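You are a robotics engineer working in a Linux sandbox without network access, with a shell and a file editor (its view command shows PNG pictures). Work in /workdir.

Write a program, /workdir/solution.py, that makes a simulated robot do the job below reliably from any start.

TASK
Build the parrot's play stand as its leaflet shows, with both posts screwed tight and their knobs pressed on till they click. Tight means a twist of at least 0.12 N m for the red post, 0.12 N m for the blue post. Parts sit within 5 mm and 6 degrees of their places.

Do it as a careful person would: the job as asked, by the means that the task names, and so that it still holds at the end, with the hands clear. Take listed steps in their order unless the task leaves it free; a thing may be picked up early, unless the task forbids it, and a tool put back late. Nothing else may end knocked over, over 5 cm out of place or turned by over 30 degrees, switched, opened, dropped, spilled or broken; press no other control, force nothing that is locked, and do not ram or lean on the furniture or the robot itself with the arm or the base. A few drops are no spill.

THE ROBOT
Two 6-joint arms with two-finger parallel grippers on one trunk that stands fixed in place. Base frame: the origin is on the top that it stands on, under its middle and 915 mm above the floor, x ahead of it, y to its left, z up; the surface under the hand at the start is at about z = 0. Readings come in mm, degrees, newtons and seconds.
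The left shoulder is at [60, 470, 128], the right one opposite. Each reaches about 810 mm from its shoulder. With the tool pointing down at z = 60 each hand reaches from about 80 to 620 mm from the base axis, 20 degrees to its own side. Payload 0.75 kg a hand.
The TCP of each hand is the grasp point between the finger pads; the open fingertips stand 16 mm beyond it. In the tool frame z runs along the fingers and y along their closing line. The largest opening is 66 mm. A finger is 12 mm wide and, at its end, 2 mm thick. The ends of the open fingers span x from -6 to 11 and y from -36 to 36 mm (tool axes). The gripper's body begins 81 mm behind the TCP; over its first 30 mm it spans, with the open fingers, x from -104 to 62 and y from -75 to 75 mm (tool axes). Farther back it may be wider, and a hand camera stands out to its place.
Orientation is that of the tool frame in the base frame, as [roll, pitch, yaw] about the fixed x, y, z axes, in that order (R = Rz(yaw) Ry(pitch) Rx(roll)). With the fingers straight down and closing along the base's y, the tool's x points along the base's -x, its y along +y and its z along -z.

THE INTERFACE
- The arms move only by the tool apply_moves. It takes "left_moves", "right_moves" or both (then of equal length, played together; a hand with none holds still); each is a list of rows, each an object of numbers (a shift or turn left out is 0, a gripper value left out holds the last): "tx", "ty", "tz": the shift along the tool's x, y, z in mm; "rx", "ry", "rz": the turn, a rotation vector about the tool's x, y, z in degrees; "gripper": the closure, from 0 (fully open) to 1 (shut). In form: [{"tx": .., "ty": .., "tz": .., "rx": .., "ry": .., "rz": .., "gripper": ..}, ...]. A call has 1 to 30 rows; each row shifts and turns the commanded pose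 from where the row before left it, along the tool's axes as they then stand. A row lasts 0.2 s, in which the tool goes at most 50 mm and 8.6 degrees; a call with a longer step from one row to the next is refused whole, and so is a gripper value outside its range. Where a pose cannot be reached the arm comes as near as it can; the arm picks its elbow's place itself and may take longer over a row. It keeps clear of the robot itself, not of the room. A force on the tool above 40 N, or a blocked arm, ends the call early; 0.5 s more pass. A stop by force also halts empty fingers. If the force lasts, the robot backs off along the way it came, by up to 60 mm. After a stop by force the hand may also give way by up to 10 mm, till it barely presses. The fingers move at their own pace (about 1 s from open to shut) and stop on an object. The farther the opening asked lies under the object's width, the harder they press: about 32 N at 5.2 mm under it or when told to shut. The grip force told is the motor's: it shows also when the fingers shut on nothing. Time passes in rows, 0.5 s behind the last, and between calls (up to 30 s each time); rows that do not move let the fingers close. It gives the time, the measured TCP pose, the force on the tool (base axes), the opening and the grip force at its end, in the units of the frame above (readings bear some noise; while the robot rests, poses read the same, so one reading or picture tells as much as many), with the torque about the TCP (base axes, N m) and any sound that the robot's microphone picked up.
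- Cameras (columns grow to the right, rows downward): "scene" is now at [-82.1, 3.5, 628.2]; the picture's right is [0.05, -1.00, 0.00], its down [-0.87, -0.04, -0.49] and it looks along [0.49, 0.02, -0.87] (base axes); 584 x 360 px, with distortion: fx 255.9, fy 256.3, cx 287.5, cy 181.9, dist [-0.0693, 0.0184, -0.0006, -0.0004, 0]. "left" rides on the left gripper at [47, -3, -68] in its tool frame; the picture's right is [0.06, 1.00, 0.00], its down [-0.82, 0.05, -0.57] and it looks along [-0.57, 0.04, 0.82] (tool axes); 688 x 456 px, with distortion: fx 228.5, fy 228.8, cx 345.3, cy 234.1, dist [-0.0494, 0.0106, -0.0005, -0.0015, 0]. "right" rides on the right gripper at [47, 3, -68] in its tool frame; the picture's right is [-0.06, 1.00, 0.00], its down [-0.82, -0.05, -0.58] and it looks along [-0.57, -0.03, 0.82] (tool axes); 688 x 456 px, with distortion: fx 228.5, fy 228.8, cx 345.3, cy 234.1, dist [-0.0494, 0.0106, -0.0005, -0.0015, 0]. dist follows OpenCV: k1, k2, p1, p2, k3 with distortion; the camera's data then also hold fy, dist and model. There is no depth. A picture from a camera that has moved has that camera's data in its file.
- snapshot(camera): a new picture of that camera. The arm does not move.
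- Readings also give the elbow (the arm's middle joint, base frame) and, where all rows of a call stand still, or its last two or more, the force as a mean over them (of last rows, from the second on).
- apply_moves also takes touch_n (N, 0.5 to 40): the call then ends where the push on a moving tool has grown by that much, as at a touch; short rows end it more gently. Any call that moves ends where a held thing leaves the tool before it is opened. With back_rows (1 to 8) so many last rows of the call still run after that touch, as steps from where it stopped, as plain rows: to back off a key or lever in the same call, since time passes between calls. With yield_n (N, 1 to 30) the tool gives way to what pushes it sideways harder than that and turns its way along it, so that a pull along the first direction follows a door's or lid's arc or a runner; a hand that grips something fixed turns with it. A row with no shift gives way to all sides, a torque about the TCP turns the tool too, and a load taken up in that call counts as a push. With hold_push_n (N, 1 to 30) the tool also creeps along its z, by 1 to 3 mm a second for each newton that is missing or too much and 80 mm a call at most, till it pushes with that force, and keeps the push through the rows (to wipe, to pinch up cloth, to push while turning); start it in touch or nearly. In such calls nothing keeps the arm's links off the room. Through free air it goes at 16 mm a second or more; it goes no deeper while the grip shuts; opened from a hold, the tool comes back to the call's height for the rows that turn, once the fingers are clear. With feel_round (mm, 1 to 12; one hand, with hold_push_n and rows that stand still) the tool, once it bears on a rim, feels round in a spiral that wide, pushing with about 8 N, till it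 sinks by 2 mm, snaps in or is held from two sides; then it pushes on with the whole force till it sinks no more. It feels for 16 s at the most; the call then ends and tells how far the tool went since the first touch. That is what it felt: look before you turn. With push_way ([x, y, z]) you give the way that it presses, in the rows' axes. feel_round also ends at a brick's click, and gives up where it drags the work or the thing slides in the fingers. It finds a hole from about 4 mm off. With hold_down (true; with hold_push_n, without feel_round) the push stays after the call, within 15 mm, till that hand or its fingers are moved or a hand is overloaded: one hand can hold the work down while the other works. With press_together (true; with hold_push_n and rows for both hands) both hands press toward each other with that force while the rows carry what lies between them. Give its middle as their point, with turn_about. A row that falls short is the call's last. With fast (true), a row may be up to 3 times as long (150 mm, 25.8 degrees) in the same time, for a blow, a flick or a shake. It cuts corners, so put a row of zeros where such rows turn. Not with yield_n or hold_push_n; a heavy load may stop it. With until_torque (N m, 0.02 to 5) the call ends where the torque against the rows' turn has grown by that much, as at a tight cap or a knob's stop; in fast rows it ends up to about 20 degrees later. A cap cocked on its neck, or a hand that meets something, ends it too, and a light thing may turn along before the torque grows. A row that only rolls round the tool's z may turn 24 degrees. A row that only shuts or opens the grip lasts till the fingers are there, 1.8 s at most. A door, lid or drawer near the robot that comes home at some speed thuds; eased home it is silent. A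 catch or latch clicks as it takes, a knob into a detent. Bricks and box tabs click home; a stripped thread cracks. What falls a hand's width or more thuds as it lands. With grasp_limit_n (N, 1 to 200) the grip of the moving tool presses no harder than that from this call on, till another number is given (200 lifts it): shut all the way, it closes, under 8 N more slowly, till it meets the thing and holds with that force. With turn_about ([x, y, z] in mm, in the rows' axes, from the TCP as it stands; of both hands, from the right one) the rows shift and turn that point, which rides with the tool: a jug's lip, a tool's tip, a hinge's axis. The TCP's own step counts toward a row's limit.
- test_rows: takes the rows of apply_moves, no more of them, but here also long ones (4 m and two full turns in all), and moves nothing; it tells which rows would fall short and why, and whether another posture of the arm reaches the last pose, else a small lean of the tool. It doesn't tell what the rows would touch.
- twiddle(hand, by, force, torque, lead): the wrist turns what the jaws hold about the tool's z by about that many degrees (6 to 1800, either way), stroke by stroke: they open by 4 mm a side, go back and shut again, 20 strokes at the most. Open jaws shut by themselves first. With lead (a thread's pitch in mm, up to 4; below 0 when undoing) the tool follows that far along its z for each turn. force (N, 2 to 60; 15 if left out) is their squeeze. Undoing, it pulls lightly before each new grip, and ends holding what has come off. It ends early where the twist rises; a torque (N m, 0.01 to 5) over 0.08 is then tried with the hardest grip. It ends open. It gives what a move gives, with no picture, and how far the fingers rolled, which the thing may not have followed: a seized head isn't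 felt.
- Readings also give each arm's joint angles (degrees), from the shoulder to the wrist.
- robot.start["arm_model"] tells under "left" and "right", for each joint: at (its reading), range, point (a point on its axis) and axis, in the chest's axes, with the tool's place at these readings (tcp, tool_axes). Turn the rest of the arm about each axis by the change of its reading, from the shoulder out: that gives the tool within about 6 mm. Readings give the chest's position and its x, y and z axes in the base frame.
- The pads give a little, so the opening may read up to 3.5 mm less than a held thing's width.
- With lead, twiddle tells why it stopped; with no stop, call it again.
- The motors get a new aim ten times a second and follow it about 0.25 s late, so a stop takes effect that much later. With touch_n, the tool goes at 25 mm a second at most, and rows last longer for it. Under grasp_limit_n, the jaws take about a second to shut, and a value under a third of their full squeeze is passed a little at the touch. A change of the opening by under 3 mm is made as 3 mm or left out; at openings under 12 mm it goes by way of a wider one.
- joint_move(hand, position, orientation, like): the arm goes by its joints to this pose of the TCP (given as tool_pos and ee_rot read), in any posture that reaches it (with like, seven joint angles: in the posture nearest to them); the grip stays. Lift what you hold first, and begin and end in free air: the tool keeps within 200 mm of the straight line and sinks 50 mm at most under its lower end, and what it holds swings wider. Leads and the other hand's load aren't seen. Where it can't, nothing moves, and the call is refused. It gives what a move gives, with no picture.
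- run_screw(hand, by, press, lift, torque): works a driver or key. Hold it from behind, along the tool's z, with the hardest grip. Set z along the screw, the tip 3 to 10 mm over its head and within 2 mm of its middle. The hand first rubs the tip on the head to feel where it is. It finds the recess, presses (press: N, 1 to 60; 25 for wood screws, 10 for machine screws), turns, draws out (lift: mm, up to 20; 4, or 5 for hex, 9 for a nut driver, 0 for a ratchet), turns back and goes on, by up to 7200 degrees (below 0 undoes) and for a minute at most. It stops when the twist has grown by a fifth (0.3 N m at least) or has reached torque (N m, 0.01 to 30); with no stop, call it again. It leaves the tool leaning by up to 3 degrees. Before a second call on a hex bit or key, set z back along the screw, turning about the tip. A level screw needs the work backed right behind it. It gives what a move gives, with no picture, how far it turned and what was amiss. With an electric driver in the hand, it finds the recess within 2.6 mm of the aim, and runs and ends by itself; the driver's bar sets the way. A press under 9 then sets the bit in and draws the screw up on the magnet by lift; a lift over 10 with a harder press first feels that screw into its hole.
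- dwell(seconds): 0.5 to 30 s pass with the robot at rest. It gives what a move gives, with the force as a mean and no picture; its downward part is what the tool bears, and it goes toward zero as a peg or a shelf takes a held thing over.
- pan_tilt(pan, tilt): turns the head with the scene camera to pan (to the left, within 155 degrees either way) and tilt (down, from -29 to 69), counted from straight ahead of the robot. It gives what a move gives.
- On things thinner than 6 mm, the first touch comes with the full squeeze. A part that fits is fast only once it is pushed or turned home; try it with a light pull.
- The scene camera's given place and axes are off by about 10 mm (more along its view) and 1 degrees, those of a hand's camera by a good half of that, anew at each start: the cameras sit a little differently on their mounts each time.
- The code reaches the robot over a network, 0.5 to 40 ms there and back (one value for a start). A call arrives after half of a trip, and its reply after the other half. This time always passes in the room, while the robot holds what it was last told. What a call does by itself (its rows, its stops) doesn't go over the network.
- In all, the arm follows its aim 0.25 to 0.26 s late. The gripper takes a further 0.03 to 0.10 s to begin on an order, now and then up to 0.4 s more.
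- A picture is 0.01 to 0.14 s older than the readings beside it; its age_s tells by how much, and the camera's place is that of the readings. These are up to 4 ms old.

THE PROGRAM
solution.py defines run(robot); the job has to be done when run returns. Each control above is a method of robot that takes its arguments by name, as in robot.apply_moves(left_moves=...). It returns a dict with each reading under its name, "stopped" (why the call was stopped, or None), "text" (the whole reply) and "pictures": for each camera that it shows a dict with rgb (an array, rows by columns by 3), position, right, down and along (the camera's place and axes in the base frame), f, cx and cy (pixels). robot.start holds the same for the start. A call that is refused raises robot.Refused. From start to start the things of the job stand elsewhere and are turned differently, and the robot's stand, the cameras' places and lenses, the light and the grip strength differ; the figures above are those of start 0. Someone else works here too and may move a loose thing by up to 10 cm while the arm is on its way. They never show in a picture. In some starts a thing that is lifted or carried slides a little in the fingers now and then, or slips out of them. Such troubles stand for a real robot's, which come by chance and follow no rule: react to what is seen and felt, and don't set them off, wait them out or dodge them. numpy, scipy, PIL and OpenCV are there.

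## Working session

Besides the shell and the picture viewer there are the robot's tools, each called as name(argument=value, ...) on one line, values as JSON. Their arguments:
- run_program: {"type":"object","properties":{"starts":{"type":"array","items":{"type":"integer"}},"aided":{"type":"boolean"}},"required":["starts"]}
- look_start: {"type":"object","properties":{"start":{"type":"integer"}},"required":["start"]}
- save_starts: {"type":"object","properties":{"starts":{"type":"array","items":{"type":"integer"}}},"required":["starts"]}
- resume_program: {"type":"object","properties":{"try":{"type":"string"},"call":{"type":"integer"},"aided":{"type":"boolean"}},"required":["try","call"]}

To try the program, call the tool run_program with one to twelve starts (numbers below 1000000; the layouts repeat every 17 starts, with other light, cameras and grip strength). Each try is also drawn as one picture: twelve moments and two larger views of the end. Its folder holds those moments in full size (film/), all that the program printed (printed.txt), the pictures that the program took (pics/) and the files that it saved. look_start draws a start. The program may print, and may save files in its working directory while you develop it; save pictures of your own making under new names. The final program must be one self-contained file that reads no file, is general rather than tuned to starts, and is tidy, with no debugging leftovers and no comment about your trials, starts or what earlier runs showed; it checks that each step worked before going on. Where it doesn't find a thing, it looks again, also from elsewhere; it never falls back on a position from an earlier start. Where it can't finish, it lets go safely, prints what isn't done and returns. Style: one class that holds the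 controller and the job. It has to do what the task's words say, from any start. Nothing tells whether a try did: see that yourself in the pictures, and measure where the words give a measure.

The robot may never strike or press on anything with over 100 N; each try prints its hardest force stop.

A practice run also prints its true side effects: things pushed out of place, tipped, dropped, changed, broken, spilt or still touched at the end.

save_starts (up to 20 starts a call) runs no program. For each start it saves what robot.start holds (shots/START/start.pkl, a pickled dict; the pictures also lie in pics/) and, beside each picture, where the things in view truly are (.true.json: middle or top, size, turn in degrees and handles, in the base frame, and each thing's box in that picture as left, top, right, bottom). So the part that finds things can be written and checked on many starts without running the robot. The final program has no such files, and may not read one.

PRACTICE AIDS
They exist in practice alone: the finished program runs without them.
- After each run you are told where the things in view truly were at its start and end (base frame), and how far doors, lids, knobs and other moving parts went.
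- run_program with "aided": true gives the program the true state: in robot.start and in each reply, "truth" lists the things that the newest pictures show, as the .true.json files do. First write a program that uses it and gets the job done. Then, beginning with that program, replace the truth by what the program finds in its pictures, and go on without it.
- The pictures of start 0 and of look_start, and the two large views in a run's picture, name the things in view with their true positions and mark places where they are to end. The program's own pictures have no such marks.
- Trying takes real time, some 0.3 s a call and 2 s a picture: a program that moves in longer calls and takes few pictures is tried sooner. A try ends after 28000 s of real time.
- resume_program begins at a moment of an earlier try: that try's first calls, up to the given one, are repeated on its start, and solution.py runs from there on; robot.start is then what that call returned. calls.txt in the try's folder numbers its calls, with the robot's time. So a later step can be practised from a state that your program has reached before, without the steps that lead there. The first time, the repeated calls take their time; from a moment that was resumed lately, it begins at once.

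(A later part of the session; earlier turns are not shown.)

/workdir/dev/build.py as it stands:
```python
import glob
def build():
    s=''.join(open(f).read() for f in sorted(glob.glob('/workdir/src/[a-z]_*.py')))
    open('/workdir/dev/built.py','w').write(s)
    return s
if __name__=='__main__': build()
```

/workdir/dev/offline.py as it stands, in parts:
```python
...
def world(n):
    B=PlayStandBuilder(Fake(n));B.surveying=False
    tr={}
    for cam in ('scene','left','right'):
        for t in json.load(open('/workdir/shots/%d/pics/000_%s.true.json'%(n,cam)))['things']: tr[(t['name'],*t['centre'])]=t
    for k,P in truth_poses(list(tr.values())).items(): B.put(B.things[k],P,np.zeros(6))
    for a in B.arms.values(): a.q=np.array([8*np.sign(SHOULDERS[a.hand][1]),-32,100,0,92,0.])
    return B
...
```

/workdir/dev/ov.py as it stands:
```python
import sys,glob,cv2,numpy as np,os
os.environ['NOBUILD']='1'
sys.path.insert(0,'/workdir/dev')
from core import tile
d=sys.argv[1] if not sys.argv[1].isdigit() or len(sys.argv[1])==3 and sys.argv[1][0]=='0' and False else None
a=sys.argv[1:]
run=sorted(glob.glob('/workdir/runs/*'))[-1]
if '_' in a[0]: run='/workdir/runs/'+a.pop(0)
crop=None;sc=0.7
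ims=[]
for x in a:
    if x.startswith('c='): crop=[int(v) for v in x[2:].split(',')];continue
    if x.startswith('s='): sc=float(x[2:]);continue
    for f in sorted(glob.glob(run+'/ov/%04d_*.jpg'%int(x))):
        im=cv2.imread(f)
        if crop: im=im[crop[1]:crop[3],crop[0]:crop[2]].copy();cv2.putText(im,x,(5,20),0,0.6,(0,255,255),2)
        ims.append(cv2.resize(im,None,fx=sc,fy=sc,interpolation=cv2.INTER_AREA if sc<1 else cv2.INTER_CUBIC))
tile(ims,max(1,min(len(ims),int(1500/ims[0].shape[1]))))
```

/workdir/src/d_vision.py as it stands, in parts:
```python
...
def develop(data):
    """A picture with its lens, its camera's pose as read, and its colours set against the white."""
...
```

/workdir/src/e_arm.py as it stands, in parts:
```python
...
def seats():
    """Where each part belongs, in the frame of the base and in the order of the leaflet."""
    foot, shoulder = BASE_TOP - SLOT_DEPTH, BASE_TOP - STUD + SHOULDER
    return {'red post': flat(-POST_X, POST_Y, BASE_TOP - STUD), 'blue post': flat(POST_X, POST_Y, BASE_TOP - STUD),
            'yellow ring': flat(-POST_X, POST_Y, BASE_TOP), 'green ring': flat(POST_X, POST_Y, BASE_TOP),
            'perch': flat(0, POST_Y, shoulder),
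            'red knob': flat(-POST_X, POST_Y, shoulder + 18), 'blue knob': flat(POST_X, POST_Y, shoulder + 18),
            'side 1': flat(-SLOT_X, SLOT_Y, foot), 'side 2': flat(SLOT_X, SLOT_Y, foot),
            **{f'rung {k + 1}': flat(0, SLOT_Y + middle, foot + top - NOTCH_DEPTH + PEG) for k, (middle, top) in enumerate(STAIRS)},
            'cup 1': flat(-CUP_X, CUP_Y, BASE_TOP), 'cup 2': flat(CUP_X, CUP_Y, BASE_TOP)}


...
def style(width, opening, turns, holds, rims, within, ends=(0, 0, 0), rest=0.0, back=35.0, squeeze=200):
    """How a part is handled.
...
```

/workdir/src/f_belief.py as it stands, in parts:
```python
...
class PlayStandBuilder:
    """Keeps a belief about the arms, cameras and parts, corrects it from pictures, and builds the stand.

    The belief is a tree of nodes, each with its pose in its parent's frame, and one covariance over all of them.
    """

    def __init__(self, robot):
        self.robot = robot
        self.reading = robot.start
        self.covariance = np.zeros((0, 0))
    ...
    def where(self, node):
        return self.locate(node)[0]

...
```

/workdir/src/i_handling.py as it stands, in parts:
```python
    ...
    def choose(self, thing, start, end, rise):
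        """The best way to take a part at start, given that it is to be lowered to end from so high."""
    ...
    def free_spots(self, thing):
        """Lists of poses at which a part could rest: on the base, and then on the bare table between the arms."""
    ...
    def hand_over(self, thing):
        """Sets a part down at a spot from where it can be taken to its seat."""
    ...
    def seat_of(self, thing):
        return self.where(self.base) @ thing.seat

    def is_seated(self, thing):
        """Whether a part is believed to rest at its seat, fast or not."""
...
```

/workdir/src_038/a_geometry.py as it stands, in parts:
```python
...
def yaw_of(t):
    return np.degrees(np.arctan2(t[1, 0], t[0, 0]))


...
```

```bash
cd /workdir/dev; cat offline.py | head -24; cat > offline3.py <<'E'
from offline import *
for n in map(int,sys.argv[1:]):
    B=world(n);print('start',n,B.where(B.base)[:2,3],round(yaw_of(B.where(B.base))))
    for t in B.things.values(): t.found=True
    B.park=lambda a:0;B.look=lambda name:develop(B.robot.start['pictures']['scene']);B.take=lambda *a:0;B.set_down=lambda *a:0
    o=''
    for name,seat in seats().items():
        t=B.things[name];t0=time.time()
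        w=B.choose(t,B.where(t),B.seat_of(t),t.style.rims[0]+10);o+=' %s %.1f%s(%.1fs)'%(name,w.cost,w.arm.hand[0] if w.cost<99 else '',time.time()-t0)
        if w.cost>8: B.hand_over(t)
        if name=='red post': print([len(s) for s in B.free_spots(t)])
        B.put(t,seat,np.zeros(6),B.base);assert B.is_seated(t)
    print(o)
E
python3 offline3.py 1 4 2>&1 | tail -12 | cut -c1-420
```

```text
from core import *
class Fake:
    def __init__(s,n):
        s.start=pickle.load(open('/workdir/shots/%d/start.pkl'%n,'rb'))
def world(n):
    B=PlayStandBuilder(Fake(n));B.surveying=False
    tr={}
    for cam in ('scene','left','right'):
        for t in json.load(open('/workdir/shots/%d/pics/000_%s.true.json'%(n,cam)))['things']: tr[(t['name'],*t['centre'])]=t
    for k,P in truth_poses(list(tr.values())).items(): B.put(B.things[k],P,np.zeros(6))
    for a in B.arms.values(): a.q=np.array([8*np.sign(SHOULDERS[a.hand][1]),-32,100,0,92,0.])
    return B
if __name__=='__main__':
  for n in map(int,sys.argv[1:]):
    B=world(n);print('start',n,B.where(B.base)[:2,3],round(yaw_of(B.where(B.base))))
    for name,seat in seats().items():
        t=B.things[name];st=STYLES[t.kind];S=B.where(B.base)@seat;t0=time.time();o=''
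        for h in HANDS:
            w=B.choose(t,B.where(t),S,st.rims[0]+10,[h])
            if w.cost<np.inf:
                a=w.arm;T=S@w.last@w.hold
                o+=' | %s %.1f hold %s lean %.0f q %s'%(h[0],w.cost,w.hold[:3,3].round(),angle_between(w.hold[:3,2],-Z),B.joints_to(a,T).round().astype(int))
        print('  %-11s'%name,o,'%.1fs'%(time.time()-t0))
        B.put(t,seat,np.zeros(6),B.base)
start 1 [267. -90.] -90
[0, 40]
hand over 0.03611867982532552 [197. -90.  26.] left
 red post 1.9l(0.2s) blue post 1.7l(0.2s) yellow ring 4.6r(0.0s) green ring 5.2r(0.0s) perch 2.3l(0.1s) red knob 0.0l(0.0s) blue knob inf(0.0s) side 1 1.0r(0.0s) side 2 1.3r(0.0s) rung 1 0.1r(0.1s) rung 2 0.1r(0.1s) rung 3 0.0r(0.1s) rung 4 0.1r(0.1s) cup 1 0.0l(0.1s) cup 2 3.0r(0.1s)
start 4 [ 238. -112.] -3
[0, 40]
hand over 0.4328024905175068 [68. 92.  0.] left
 red post 1.9l(0.2s) blue post 1.8l(0.3s) yellow ring 4.6r(0.0s) green ring 4.4l(0.0s) perch 1.1r(0.1s) red knob 0.0l(0.0s) blue knob 0.9l(0.0s) side 1 0.9r(0.0s) side 2 1.0r(0.0s) rung 1 0.2r(0.1s) rung 2 0.2r(0.1s) rung 3 0.1r(0.1s) rung 4 0.2r(0.0s) cup 1 3.2l(0.0s) cup 2 inf(0.0s)
```

```bash
cd /workdir; rm -rf runs/0[0-2]*/lk runs/0[0-2]*/pics runs/037* runs/038*; python3 dev/build.py
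```

```text
(no output)
```

run_program(starts=[4,2], aided=true)

```text
start 4: the program ran to its end; ended at 1363 s after 1424 calls; force stops 0; side effects: none; picture: runs/039_start4/film.png
truly, at the start (base frame, mm): play stand base middle [238.0, -112.0, 18.0], turned -3.0 degrees; ladder side middle [349.0, -360.0, 72.0], turned 6.0 degrees; ladder side middle [408.0, -354.0, 72.0], turned 6.0 degrees; ladder rung middle [244.0, -316.0, 12.0], turned -84.0 degrees; ladder rung middle [250.0, -375.0, 12.0], turned -84.0 degrees; ladder rung middle [256.0, -435.0, 12.0], turned -84.0 degrees; ladder rung middle [261.0, -495.0, 12.0], turned -84.0 degrees; treat cup middle [183.0, 290.0, 22.0], turned -89.0 degrees; treat cup middle [185.0, 200.0, 22.0], turned -89.0 degrees; yellow chew ring middle [400.0, -475.0, 13.0], turned -84.0 degrees; green chew ring middle [269.0, 167.0, 13.0], turned -89.0 degrees; perch middle [275.0, 105.0, 14.0], turned 1.0 degrees; red post middle [356.0, 294.0, 111.0], turned -89.0 degrees; red knob middle [268.0, 302.0, 18.0], turned -89.0 degrees; blue post middle [358.0, 219.0, 111.0], turned -89.0 degrees; blue knob middle [269.0, 240.0, 18.0], turned -89.0 degrees
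truly, at the end (base frame, mm): play stand base middle [239.0, -108.0, 18.0], turned -8.0 degrees; ladder side middle [190.0, -131.0, 77.0], turned -8.0 degrees; ladder side middle [280.0, -144.0, 77.0], turned -8.0 degrees; ladder rung middle [227.0, -189.0, 52.0], turned -98.0 degrees; ladder rung middle [232.0, -155.0, 80.0], turned -98.0 degrees; ladder rung middle [238.0, -120.0, 108.0], turned -98.0 degrees; ladder rung middle [243.0, -86.0, 136.0], turned -98.0 degrees; treat cup middle [332.0, -178.0, 43.0], turned 143.0 degrees; treat cup middle [131.0, -149.0, 43.0], turned 174.0 degrees; yellow chew ring middle [142.0, -22.0, 34.0], turned -35.0 degrees; green chew ring middle [356.0, -53.0, 34.0], turned 115.0 degrees; perch middle [250.0, -36.0, 195.0], turned -8.0 degrees; red post middle [142.0, -21.0, 115.0], turned -113.0 degrees; red knob middle [142.0, -21.0, 218.0], turned -112.0 degrees; blue post middle [356.0, -52.0, 115.0], turned -98.0 degrees; blue knob middle [356.0, -52.0, 218.0], turned 23.0 degrees
The play stand is built.

start 2: the program ran to its end; ended at 1011 s after 766 calls; force stops 0; side effects: none; picture: runs/039_start2/film.png
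truly, at the start (base frame, mm): play stand base middle [267.0, -90.0, 18.0], turned -90.0 degrees; ladder side middle [358.0, -378.0, 72.0], turned 4.0 degrees; ladder side middle [418.0, -373.0, 72.0], turned 4.0 degrees; ladder rung middle [254.0, -332.0, 12.0], turned -86.0 degrees; ladder rung middle [259.0, -391.0, 12.0], turned -86.0 degrees; ladder rung middle [264.0, -451.0, 12.0], turned -86.0 degrees; ladder rung middle [268.0, -511.0, 12.0], turned -86.0 degrees; treat cup middle [168.0, 288.0, 22.0], turned -86.0 degrees; treat cup middle [174.0, 199.0, 22.0], turned -86.0 degrees; yellow chew ring middle [408.0, -494.0, 13.0], turned -86.0 degrees; green chew ring middle [259.0, 169.0, 13.0], turned -86.0 degrees; perch middle [268.0, 107.0, 14.0], turned 4.0 degrees; red post middle [341.0, 299.0, 111.0], turned -86.0 degrees; red knob middle [253.0, 304.0, 18.0], turned -86.0 degrees; blue post middle [346.0, 224.0, 111.0], turned -86.0 degrees; blue knob middle [256.0, 242.0, 18.0], turned -86.0 degrees
truly, at the end (base frame, mm): play stand base middle [262.0, -90.0, 18.0], turned -90.0 degrees; ladder side middle [232.0, -45.0, 77.0], turned -90.0 degrees; ladder side middle [232.0, -135.0, 77.0], turned -90.0 degrees; ladder rung middle [179.0, -90.0, 52.0], turned 0.0 degrees; ladder rung middle [284.0, -91.0, 136.0], turned 0.0 degrees; ladder rung middle [215.0, -90.0, 80.0], turned 0.0 degrees; ladder rung middle [249.0, -89.0, 108.0], turned 0.0 degrees; treat cup middle [12.0, 93.0, 17.0], turned -115.0 degrees; treat cup middle [209.0, 11.0, 43.0], turned -89.0 degrees; yellow chew ring middle [335.0, 19.0, 34.0], turned -101.0 degrees; green chew ring middle [333.0, -198.0, 34.0], turned 138.0 degrees; perch middle [334.0, -91.0,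 195.0], turned -90.0 degrees; red post middle [335.0, 18.0, 115.0], turned 48.0 degrees; red knob middle [335.0, 18.0, 218.0], turned -104.0 degrees; blue post middle [333.0, -198.0, 115.0], turned -104.0 degrees; blue knob middle [333.0, -198.0, 218.0], turned -132.0 degrees
Giving up: the cup 2 could not be put in its place
Not done: cup 2
```

```bash
cd /workdir; cat > dev/sum.py <<'E'
import sys,re,glob
for run in sys.argv[1:]:
  for d in sorted(glob.glob('/workdir/runs/'+run+'*')):
    L=open(d+'/out.txt').read().split('\n');print('==',d[14:],[l for l in L if 'END' in l][-1:])
    o=[];aims=rims=last=0
    for l in L:
        if ' aim ' in l: aims+=1
        if ' rim ' in l: rims+=1
        if 'DONE' in l:
            n=int(l.split()[0]);o.append('%s %d(a%d r%d)'%(''.join(w[0] if k==0 else w[:2] for k,w in enumerate(l.split('DONE ')[1].split(' real')[0].split())),n-last,aims,rims));last=n;aims=rims=0
    print(' '.join(o))
    k=0
    for l in L:
        if ('TROUBLE' in l or 'Error' in l or 'inspect' in l and False or 'TEXT' in l and 'torque grew' not in l and 'snap' not in l or 'TRUTH' in l and 'base' not in l and 'post' not in l) and k<int(__import__('os').environ.get('K',14)): print(l[:150]);k+=1
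E
python3 dev/sum.py 039
```

```text
== 039_start2 [' 766  1011 END real 1400']
rpo 90(a2 r2) bpo 77(a4 r2) yri 48(a4 r3) gri 50(a6 r3) p 36(a3 r3) rkn 49(a4 r3) bkn 60(a6 r2) s1 94(a13 r11) s2 30(a2 r2) r1 28(a3 r2) r2 32(a4 r2) r3 25(a3 r2) r4 25(a3 r2) c1 21(a2 r2)
 497   588 TROUBLE the side 1 has not stayed in its place
 535   638    TRUTH perch tray [262. 209.  11.] -86.0 0
 536   638    TRUTH cocoa packet [511. -34.  10.] -98.0 0
 537   643    TRUTH ladder tray [ 326. -415.    9.] -86.0 0
 596   712    TRUTH jar candle [ 580. -377.   73.] -90.0 0
 689   823    TRUTH treat cup [12. 93. 17.] -115.0 0
 690   829 TROUBLE the cup 2 is not where it was
 704   861 TROUBLE no hand can take the cup 2 to its place
 723   909 TROUBLE no hand can take the cup 2 to its place
 736   941 TROUBLE the cup 2 is not where it was
 753   981 TROUBLE no hand can take the cup 2 to its place
 766  1011 TROUBLE no hand can take the cup 2 to its place
== 039_start4 ['1424  1363 END real 2495']
rpo 89(a3 r2) bpo 72(a2 r2) yri 46(a5 r3) gri 48(a4 r3) p 42(a4 r3) rkn 49(a3 r3) bkn 50(a4 r2) s1 430(a78 r46) s2 327(a70 r29) r1 35(a6 r2) r2 82(a19 r13) r3 32(a5 r2) r4 30(a3 r2) c1 26(a2 r2) c2 59(a4 r2)
 608   653 TROUBLE the side 1 does not go in
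 612   662 TROUBLE the side 1 cannot be put there as it is held
 846   851    TRUTH perch tray [273. 207.  11.] -89.0 0
1077  1002 TROUBLE the side 2 does not go in
1082  1010    TRUTH ladder tray [ 317. -398.    9.] -84.0 0
1268  1179    TRUTH ladder rung [ 233. -154.   83.] -101.0 87
```

```bash
cd /workdir; awk '$1>=660' runs/039_start2/out.txt | grep -v " miss\|scene " | cut -c1-150 | head -24; awk '$1>=410 && $1<=504' runs/039_start2/out.txt | grep " aim\| rim\|left at\|in hand" | cut -c1-110 | head -30
```

```text
 660   787   look left [ 0.    0.1  -0.68  0.03  0.02  0.02] bb:75/109 yr:56/30 s1:45/51 s2:55/33 r1:33/47 r2:77/70 r3:45/26 c1:91/49
 660   787 rim [ 0.82  0.33  0.82  0.33  0.72  0.4  -5.46] -5.46
 662   789   look left [-0.01 -0.03  0.53 -0.05 -0.02 -0.01] bb:81/107 yr:51/27 s1:43/48 s2:45/29 r1:37/47 r2:73/66 c1:89/49
 662   789 rim [ 1.17  0.02  1.17  0.02  0.09  0.03 -4.17] -4.17
 665   791   look left [-0.35  0.39 -0.4  -0.04 -0.08  0.03] bb:87/159 yr:67/37 s1:57/95 s2:53/87 r1:85/80 r2:89/76 r3:81/71 r4:50/27 c1:82/69
 665   791 left at [ 1.39  0.53 -1.21  0.07  0.22  0.05] 0.83 69.0
 665   791 CHECKPOINT DONE cup 1 real 1155
 668   796 hand over 0.03 [68. 92.  0.] left
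 670   804   look left [-0.65  0.89 -1.07 -0.11 -0.14  0.  ] bb:58/114 rp:96/30 yr:29/30 s1:35/50 c1:93/45
 672   805   look left [ 0.18 -0.23  0.08 -0.13 -0.02  0.03] bb:59/113 rp:97/34 yr:37/29 s1:26/57 c1:91/45
 674   807   look left [ 0.12 -0.05  0.35 -0.12 -0.05  0.03] bb:55/105 yr:36/31 c1:83/21
 675   809 gripped cup 2 53.8 32.7
 677   810   look left [-0.05  0.04 -0.61  0.05 -0.02  0.05] bb:63/103 rp:90/22 yr:30/31 c1:96/35 c2:88/51
 677   810 in hand [-0.46  1.64 -0.75  0.81 -0.04 -0.13]
 679   813   look left [-0.42  0.41 -0.34  0.03  0.12 -0.07] bb:67/70 s2:73/32 r1:90/35 c2:78/51
 680   813   look left [-0.07  0.3   0.15 -0.01  0.04 -0.01] bb:73/70 s2:79/32 r1:93/35 c2:80/51
 682   815   look left [-0.08  0.33  0.09 -0.    0.02 -0.02] bb:63/71 s2:67/29 r1:91/36 c2:76/51
 686   818   look left [ 0.15 -0.24 -0.18 -0.03  0.   -0.05] bb:74/96 s1:48/24 s2:71/46 r1:90/50 r2:51/28
 687   818   look left [-0.11  0.1  -0.11 -0.04 -0.   -0.01] bb:73/97 s1:48/24 s2:75/46 r1:91/50 r2:58/28
 687   818 way cup 2 0.03 right [ 2.5  0.  35. ]
 689   823    TRUTH treat cup [12. 93. 17.] -115.0 0
 690   829   look right [-0.56 -0.68 -0.4  -0.    0.05  0.01] bb:80/26 c2:11/69
 690   829 TROUBLE the cup 2 is not where it was
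 690   829 CHECKPOINT trouble real 1205
 418   520 in hand [-0.89 -1.13 -0.27  1.    0.73  0.14]
 424   534   aim [ 3.09 -2.45  3.09 -2.82  0.11 -1.11 17.65] 4.18
 427   535   aim [-2.13  2.45 -2.13  2.74 -0.32 -0.16  6.12] 3.47
 430   537   aim [-0.37 -1.75 -0.36 -0.71 -0.83 -0.66  5.9 ] 1.79
 433   538   aim [ 1.19 -1.63  1.19 -0.72 -0.6  -0.94  6.04] 2.02
 436   540   aim [-1.05 -0.33 -1.05 -0.26 -0.48 -0.39  5.86] 1.1
 439   541 rim [ 0.74  0.23  0.73  0.45 -1.14 -0.89 -1.03] 0.08
 442   545 rim [ 0.98  0.2   0.96  0.46 -1.19 -1.09 -1.03] 0.32
 445   550 rim [ 1.57  0.05  1.54  0.59 -1.1  -1.48 -0.81] 1.02
 448   554 rim [ 0.19  0.8   0.18 -0.18 -1.15 -0.37 -0.8 ] -0.32
 451   555   aim [ 0.36 -1.15  0.34 -0.77 -0.95 -1.39  6.75] 1.2
 454   556   aim [-0.96 -3.09 -0.96 -2.64 -0.21  0.31  6.03] 3.23
 457   558   aim [0.48 0.66 0.47 0.48 0.52 0.07 6.12] 0.82
 460   559 rim [-0.07 -0.58 -0.09 -0.05 -0.65 -1.04 -0.66] 0.62
 463   563 rim [ 1.01 -1.09  0.97  0.79 -0.79 -1.67 -0.64] 1.41
 466   567 rim [ 0.11  0.26  0.07 -0.34 -0.85 -1.25 -0.33] 1.21
 469   571 rim [-0.5   0.12 -0.53 -0.44 -0.98 -0.97 -0.38] 0.83
 472   572   aim [-2.61 -2.32 -2.62 -2.37 -0.94 -1.06  7.48] 3.53
 475   574   aim [-0.98 -2.35 -0.99 -2.73  0.15  0.16  6.05] 2.9
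 478   575   aim [-0.81 -1.43 -0.82 -1.67  0.39  0.13  5.76] 1.86
 481   577   aim [-0.79 -1.33 -0.79 -1.57  0.42  0.14  5.85] 1.76
 484   578   aim [-0.61 -0.69 -0.61 -0.84  0.65  0.06  6.19] 1.04
 487   579 rim [ 0.63 -0.08  0.61  0.26  0.05 -1.16 -0.4 ] 1.02
 490   583 rim [ 1.08 -0.27  1.05 -1.26 -0.39 -0.74 -5.17] -4.26
 493   585 rim [ 1.09 -0.63  1.06 -1.42  0.   -0.88 -3.04] -1.96
 497   588 left at [ 0.95 -0.32 -0.64  0.12 -0.6   0.23] 0.1 28.99
```

```bash
cd /workdir; awk '$1>=396 && $1<=530' runs/039_start4/out.txt | grep " aim\| rim\|left at\|in hand\|way" | cut -c1-110 | head -48
```

```text
 397   488 way side 1 0.89 right [ 0.    2.41 72.65]
 408   500 in hand [-1.52 -0.97 -0.48  0.88 -0.69  0.14]
 413   510   aim [ 1.87 -2.56  1.34 -2.46  0.13  0.05 15.92] 3.17
 416   511   aim [ 1.59 -0.46  1.06 -0.42 -0.82  0.98  5.17] 1.66
 419   513   aim [ 1.34 -1.    1.1  -1.01 -0.79  1.28  5.12] 1.67
 422   514   aim [ 1.31 -1.54  0.88 -1.48 -0.13  0.34  5.25] 2.02
 425   516   aim [ 0.44 -0.75 -0.29 -0.63  0.29  0.78  5.11] 0.87
 428   517 rim [ 0.86  4.06  1.44  3.64  4.11  1.52 -5.12] -0.44
 431   521 rim [ 0.53  0.38  1.1  -0.17  4.81  1.4  -6.86] -1.33
 434   523   aim [-0.31 -3.19  0.07 -3.4   4.81  1.43 10.48] 3.4
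 437   525   aim [-0.03 -4.43 -0.04 -4.45 -0.36 -0.1   9.36] 4.45
 440   526   aim [ 1.85  0.23  0.78  0.39 -0.17 -0.12  4.19] 1.87
 443   527   aim [ 1.3  -1.25  0.22 -1.11 -0.48  0.02  4.02] 1.81
 446   529   aim [ 1.08 -1.28  0.1  -1.15 -0.46  0.12  4.12] 1.68
 449   530   aim [ 1.68  1.13  0.96  1.24 -0.04  0.03  4.21] 2.03
 452   532   aim [ 1.13 -0.09  0.37  0.01 -0.27  0.16  4.22] 1.13
 455   533 rim [ 0.17  0.78 -0.25  0.85  0.06  0.64 -0.81] -0.77
 458   537 rim [ 1.66  2.21  0.82  2.34  0.29  0.44 -0.82] -0.55
 461   541 rim [-0.33  1.64 -0.21  1.62  0.01  0.82 -0.43] -0.29
 464   545 rim [ 0.16  1.3   0.59  1.24 -0.09  0.64 -0.45] -0.22
 467   546   aim [-0.94 -0.74 -0.63 -0.79 -0.09  0.41  4.8 ] 1.2
 470   548 rim [ 2.18  2.82  1.44  2.93 -0.13  0.2  -0.2 ] -0.01
 473   552 rim [ 1.7   1.01  0.62  1.17 -0.63  0.48  0.91] 1.75
 476   556 rim [-0.29  1.09 -0.67  1.14 -0.63  0.9   0.95] 1.87
 479   560 rim [ 0.42  1.23  0.07  1.27 -0.7   0.59  1.3 ] 2.24
 482   561   aim [ 0.12 -2.35 -0.21 -2.35 -0.79  0.56  6.77] 2.36
 485   563   aim [ 0.91 -0.25  0.66 -0.22 -0.28  0.52  7.09] 0.95
 488   564 rim [ 1.35  2.16  0.94  2.21 -0.53  1.    1.26] 2.08
 491   568 rim [ 1.15  1.15  0.32  1.26 -0.85  1.24  1.97] 3.23
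 494   572 rim [ 0.46  0.73  0.24  0.73 -1.    1.32  2.07] 3.51
 497   576 rim [ 0.87  1.68  0.53  1.71 -0.94  1.37  2.17] 3.55
 500   577   aim [ 1.79 -1.97  1.72 -2.06 -1.04  1.34 10.04] 2.68
 503   579   aim [-0.17 -3.56 -0.17 -3.56 -0.09 -0.07  6.88] 3.57
 506   580   aim [ 1.56 -0.51  0.42 -0.32  0.66 -0.19  7.  ] 1.64
 509   582   aim [ 1.47 -0.52  0.32 -0.33  0.68 -0.17  6.74] 1.56
 512   583   aim [ 1.34 -0.51  0.26 -0.32  0.7  -0.13  6.8 ] 1.43
 515   584   aim [ 1.37 -0.58  0.31 -0.4   0.69 -0.15  6.78] 1.49
 518   586   aim [ 1.28 -1.04  0.22 -0.86  0.69 -0.14  6.85] 1.65
 521   587   aim [ 1.48  0.64  0.73  0.77  1.09 -0.17  6.51] 1.61
 524   589 rim [-0.08 -0.22 -0.37 -0.18  0.02  0.64 -0.52] -0.43
 527   593 rim [-0.08 -0.17  0.36 -0.24  0.02  1.02 -0.5 ] -0.33
 530   597 rim [ 1.43  0.35  0.57  0.48  0.41  1.18 -0.86] -0.58
```

```bash
cd /workdir; python3 dev/ov.py 039_start4 s=0.72 454 455 496 497
```

```text
(no output)
```

View /workdir/dev/c.png

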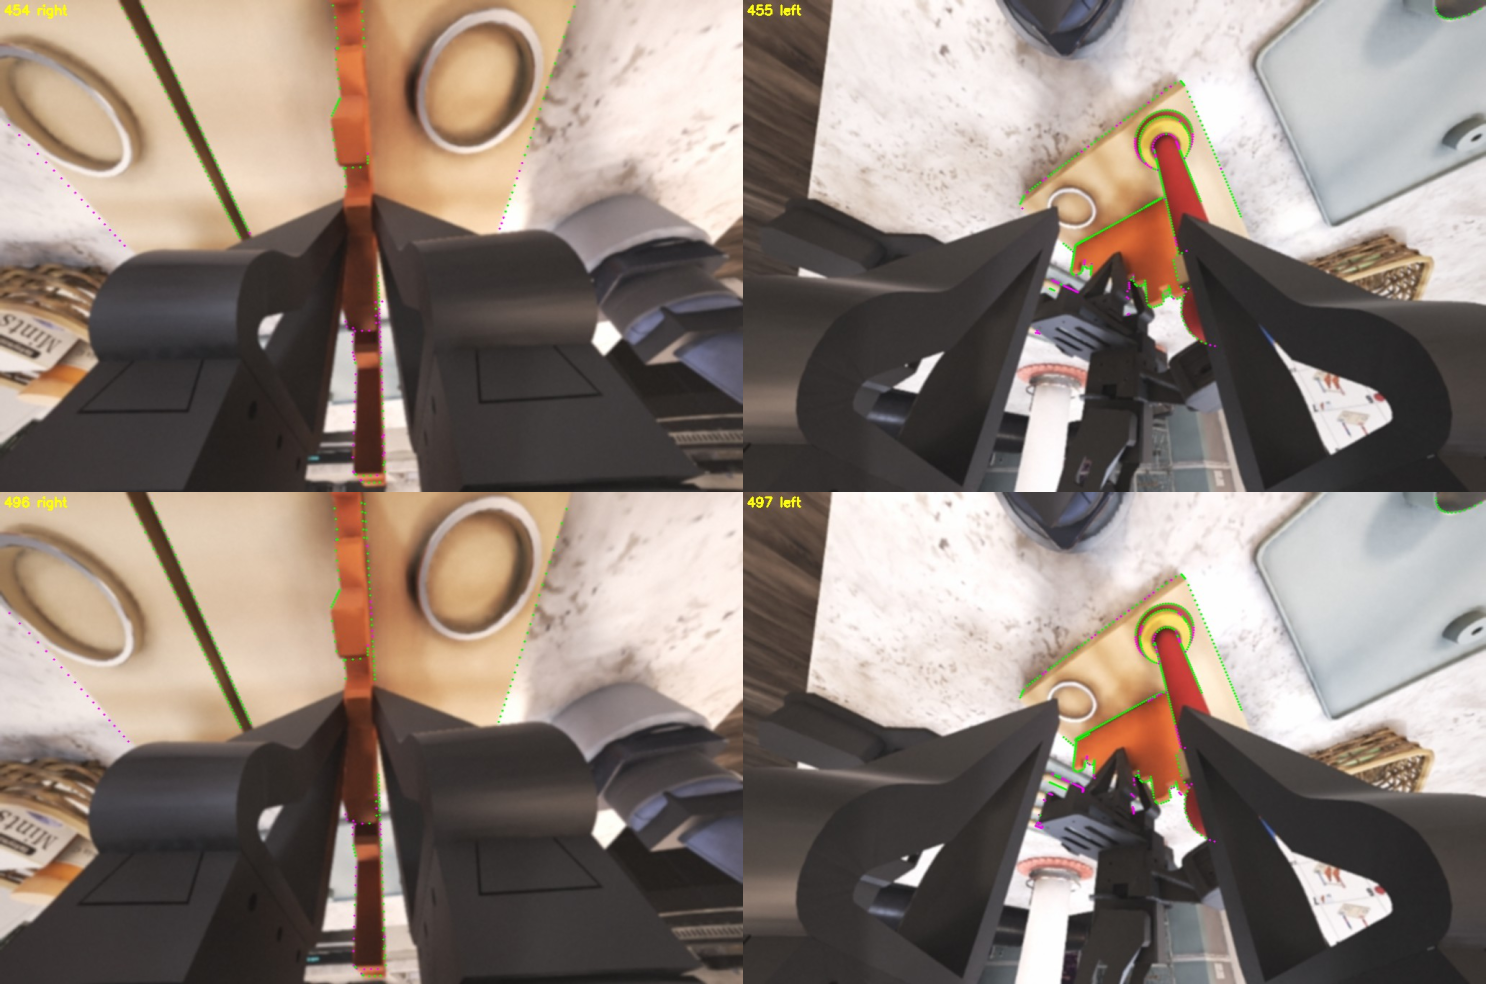

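```bash
cd /workdir; ls runs/039_start2/ov | awk -F_ '$1>=686 && $1<=740' | tr '\n' ' '; python3 dev/ov.py 039_start2 s=0.48 687 690 496 497 704 723; awk '$1>=686 && $1<=740' runs/039_start2/out.txt | grep -v " miss\|scene " | cut -c1-130 | sed -n '6,24p'; sed -n '686,691p' runs/039_start2/calls.txt
```

```text
0686_left.jpg 0687_left.jpg 0690_right.jpg 0692_right.jpg 0695_left.jpg 0698_right.jpg 0701_left.jpg 0702_scene.jpg 0704_scene.jpg 0706_right.jpg 0708_right.jpg 0711_left.jpg 0714_right.jpg 0717_left.jpg 0720_right.jpg 0721_scene.jpg 0723_scene.jpg 0725_right.jpg 0727_right.jpg 0730_left.jpg 0733_right.jpg 0734_scene.jpg 0736_right.jpg 0738_right.jpg  690   829 TROUBLE the cup 2 is not where it was
 690   829 CHECKPOINT trouble real 1205
 692   832   look right [-0.13 -0.43  1.    0.12 -0.05 -0.  ] bb:73/268 rp:87/49 bp:96/47 rk:92/31 bk:93/49 gr:72/52 pp:92/131 s1:
 695   840   look left [-1.01  0.68  0.1  -0.03 -0.09  0.  ] bb:84/147 s1:39/42 s2:85/64 r1:93/40 r2:85/41 r3:89/33 c1:73/24 c2:12
 698   848   look right [ 0.14 -0.18 -0.12 -0.06  0.02 -0.08] bb:71/150 rp:93/89 yr:55/57 pp:86/23 s1:63/115 r1:82/37 r2:80/40 r3:
 701   857   look left [-0.51  0.32 -0.2   0.06 -0.13  0.05] bb:85/145 s1:49/44 s2:88/65 r1:92/39 r2:89/40 r3:88/34 c1:63/24
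 701   857   cand cup 2 left 0.49 [208. -78.  26.] 0.62 19
 704   861 TROUBLE no hand can take the cup 2 to its place
 704   861 CHECKPOINT trouble real 1243
 706   872   look right [-0.09 -0.34  0.94  0.05  0.03 -0.  ] bb:75/259 rp:86/49 bp:95/46 rk:90/31 bk:91/49 gr:70/51 pp:93/133 s1:
 708   874   look right [-0.11 -0.11  0.16  0.03 -0.01  0.01] bb:80/239 rp:92/51 bp:94/68 rk:93/25 bk:97/49 gr:74/57 pp:93/93 s1:5
 711   882   look left [-0.72 -0.24  0.11  0.06 -0.06 -0.03] bb:79/239 rp:97/58 bp:80/41 bk:100/21 yr:67/52 pp:92/70 s1:29/110 s2:
 714   889   look right [ 0.1  -0.11  0.77  0.08  0.06 -0.  ] bb:79/248 rp:92/51 bp:94/67 rk:93/24 bk:100/49 gr:71/57 pp:90/93 s1:
 714   889   cand cup 2 right 0.52 [264.    11.94  26.  ] 0.47 38
 714   889   cand cup 2 right 0.47 [ 342.   -242.06   26.  ] 0.3 57
 717   897   look left [-0.71 -0.14 -0.18  0.02 -0.1  -0.01] bb:80/239 rp:91/57 bp:83/40 bk:100/21 yr:69/52 pp:89/71 s1:29/110 s2:
 717   897   cand cup 2 left 0.52 [ 286.   -112.06   26.  ] 0.26 9
 717   897   cand cup 2 left 0.51 [ 252.   -108.06   26.  ] 0.33 20
 717   897   cand cup 2 left 0.48 [ 306.   -112.06   26.  ] 0.47 19
686 818.5 s snapshot
687 818.7 s snapshot
688 823.3 s apply_moves
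689 829.0 s apply_moves
690 829.0 s snapshot
691 832.2 s apply_moves
```

View /workdir/dev/c.png

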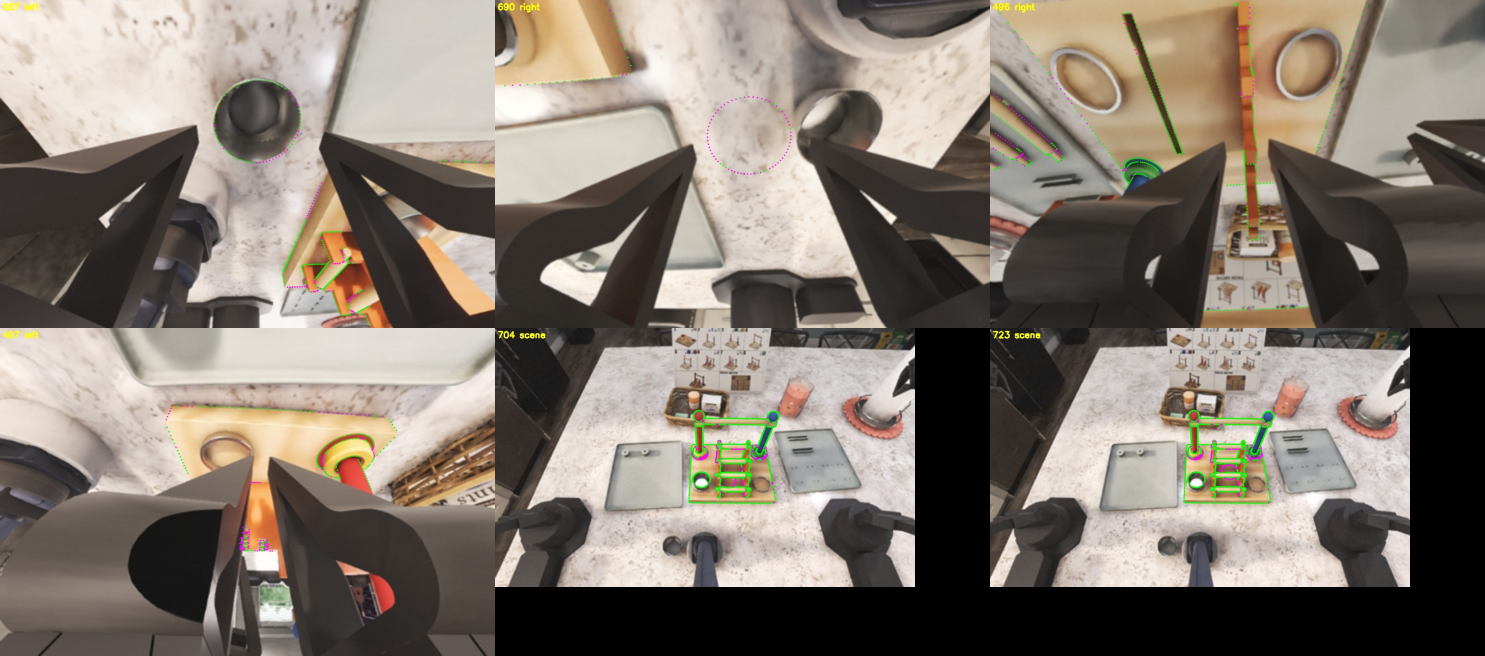

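```bash
cd /workdir && ls && wc -l src/*.py dev/*.py && df -h . | tail -1
```

```text
dev
pics
runs
shots
solution.py
src
src_035
src_038
src_old
start0
   112 src/a_geometry.py
   182 src/b_shapes.py
   110 src/c_parts.py
   176 src/d_vision.py
   139 src/e_arm.py
   305 src/f_belief.py
   242 src/g_motion.py
    45 src/h_survey.py
   288 src/i_handling.py
   222 src/j_job.py
    13 dev/bare.py
     6 dev/build.py
  1821 dev/built.py
    15 dev/cam.py
    30 dev/core.py
    17 dev/core_old.py
    24 dev/crop.py
   104 dev/dims.py
    57 dev/fingerfit.py
    16 dev/g1.py
     6 dev/g2.py
    11 dev/g3.py
    17 dev/hist.py
    67 dev/hooks.py
    25 dev/kin.py
    10 dev/layout.py
    48 dev/lib.py
    14 dev/list.py
     9 dev/lk.py
    11 dev/mast.py
    13 dev/mast2.py
    22 dev/mast3.py
     6 dev/noise.py
    24 dev/offline.py
    16 dev/offline2.py
    13 dev/offline3.py
    18 dev/ov.py
    11 dev/p1.py
    10 dev/p2.py
    39 dev/rough.py
    11 dev/sheet.py
    23 dev/st.py
     7 dev/st2.py
     9 dev/st3.py
    11 dev/st4.py
     7 dev/st5.py
    17 dev/steps.py
    14 dev/steps2.py
    10 dev/steps3.py
    14 dev/sum.py
    14 dev/t2.py
    30 dev/t3.py
    15 dev/t_search.py
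    16 dev/z.py
  4512 total
/dev/vda        252G  5.6G   76G   7% /
```

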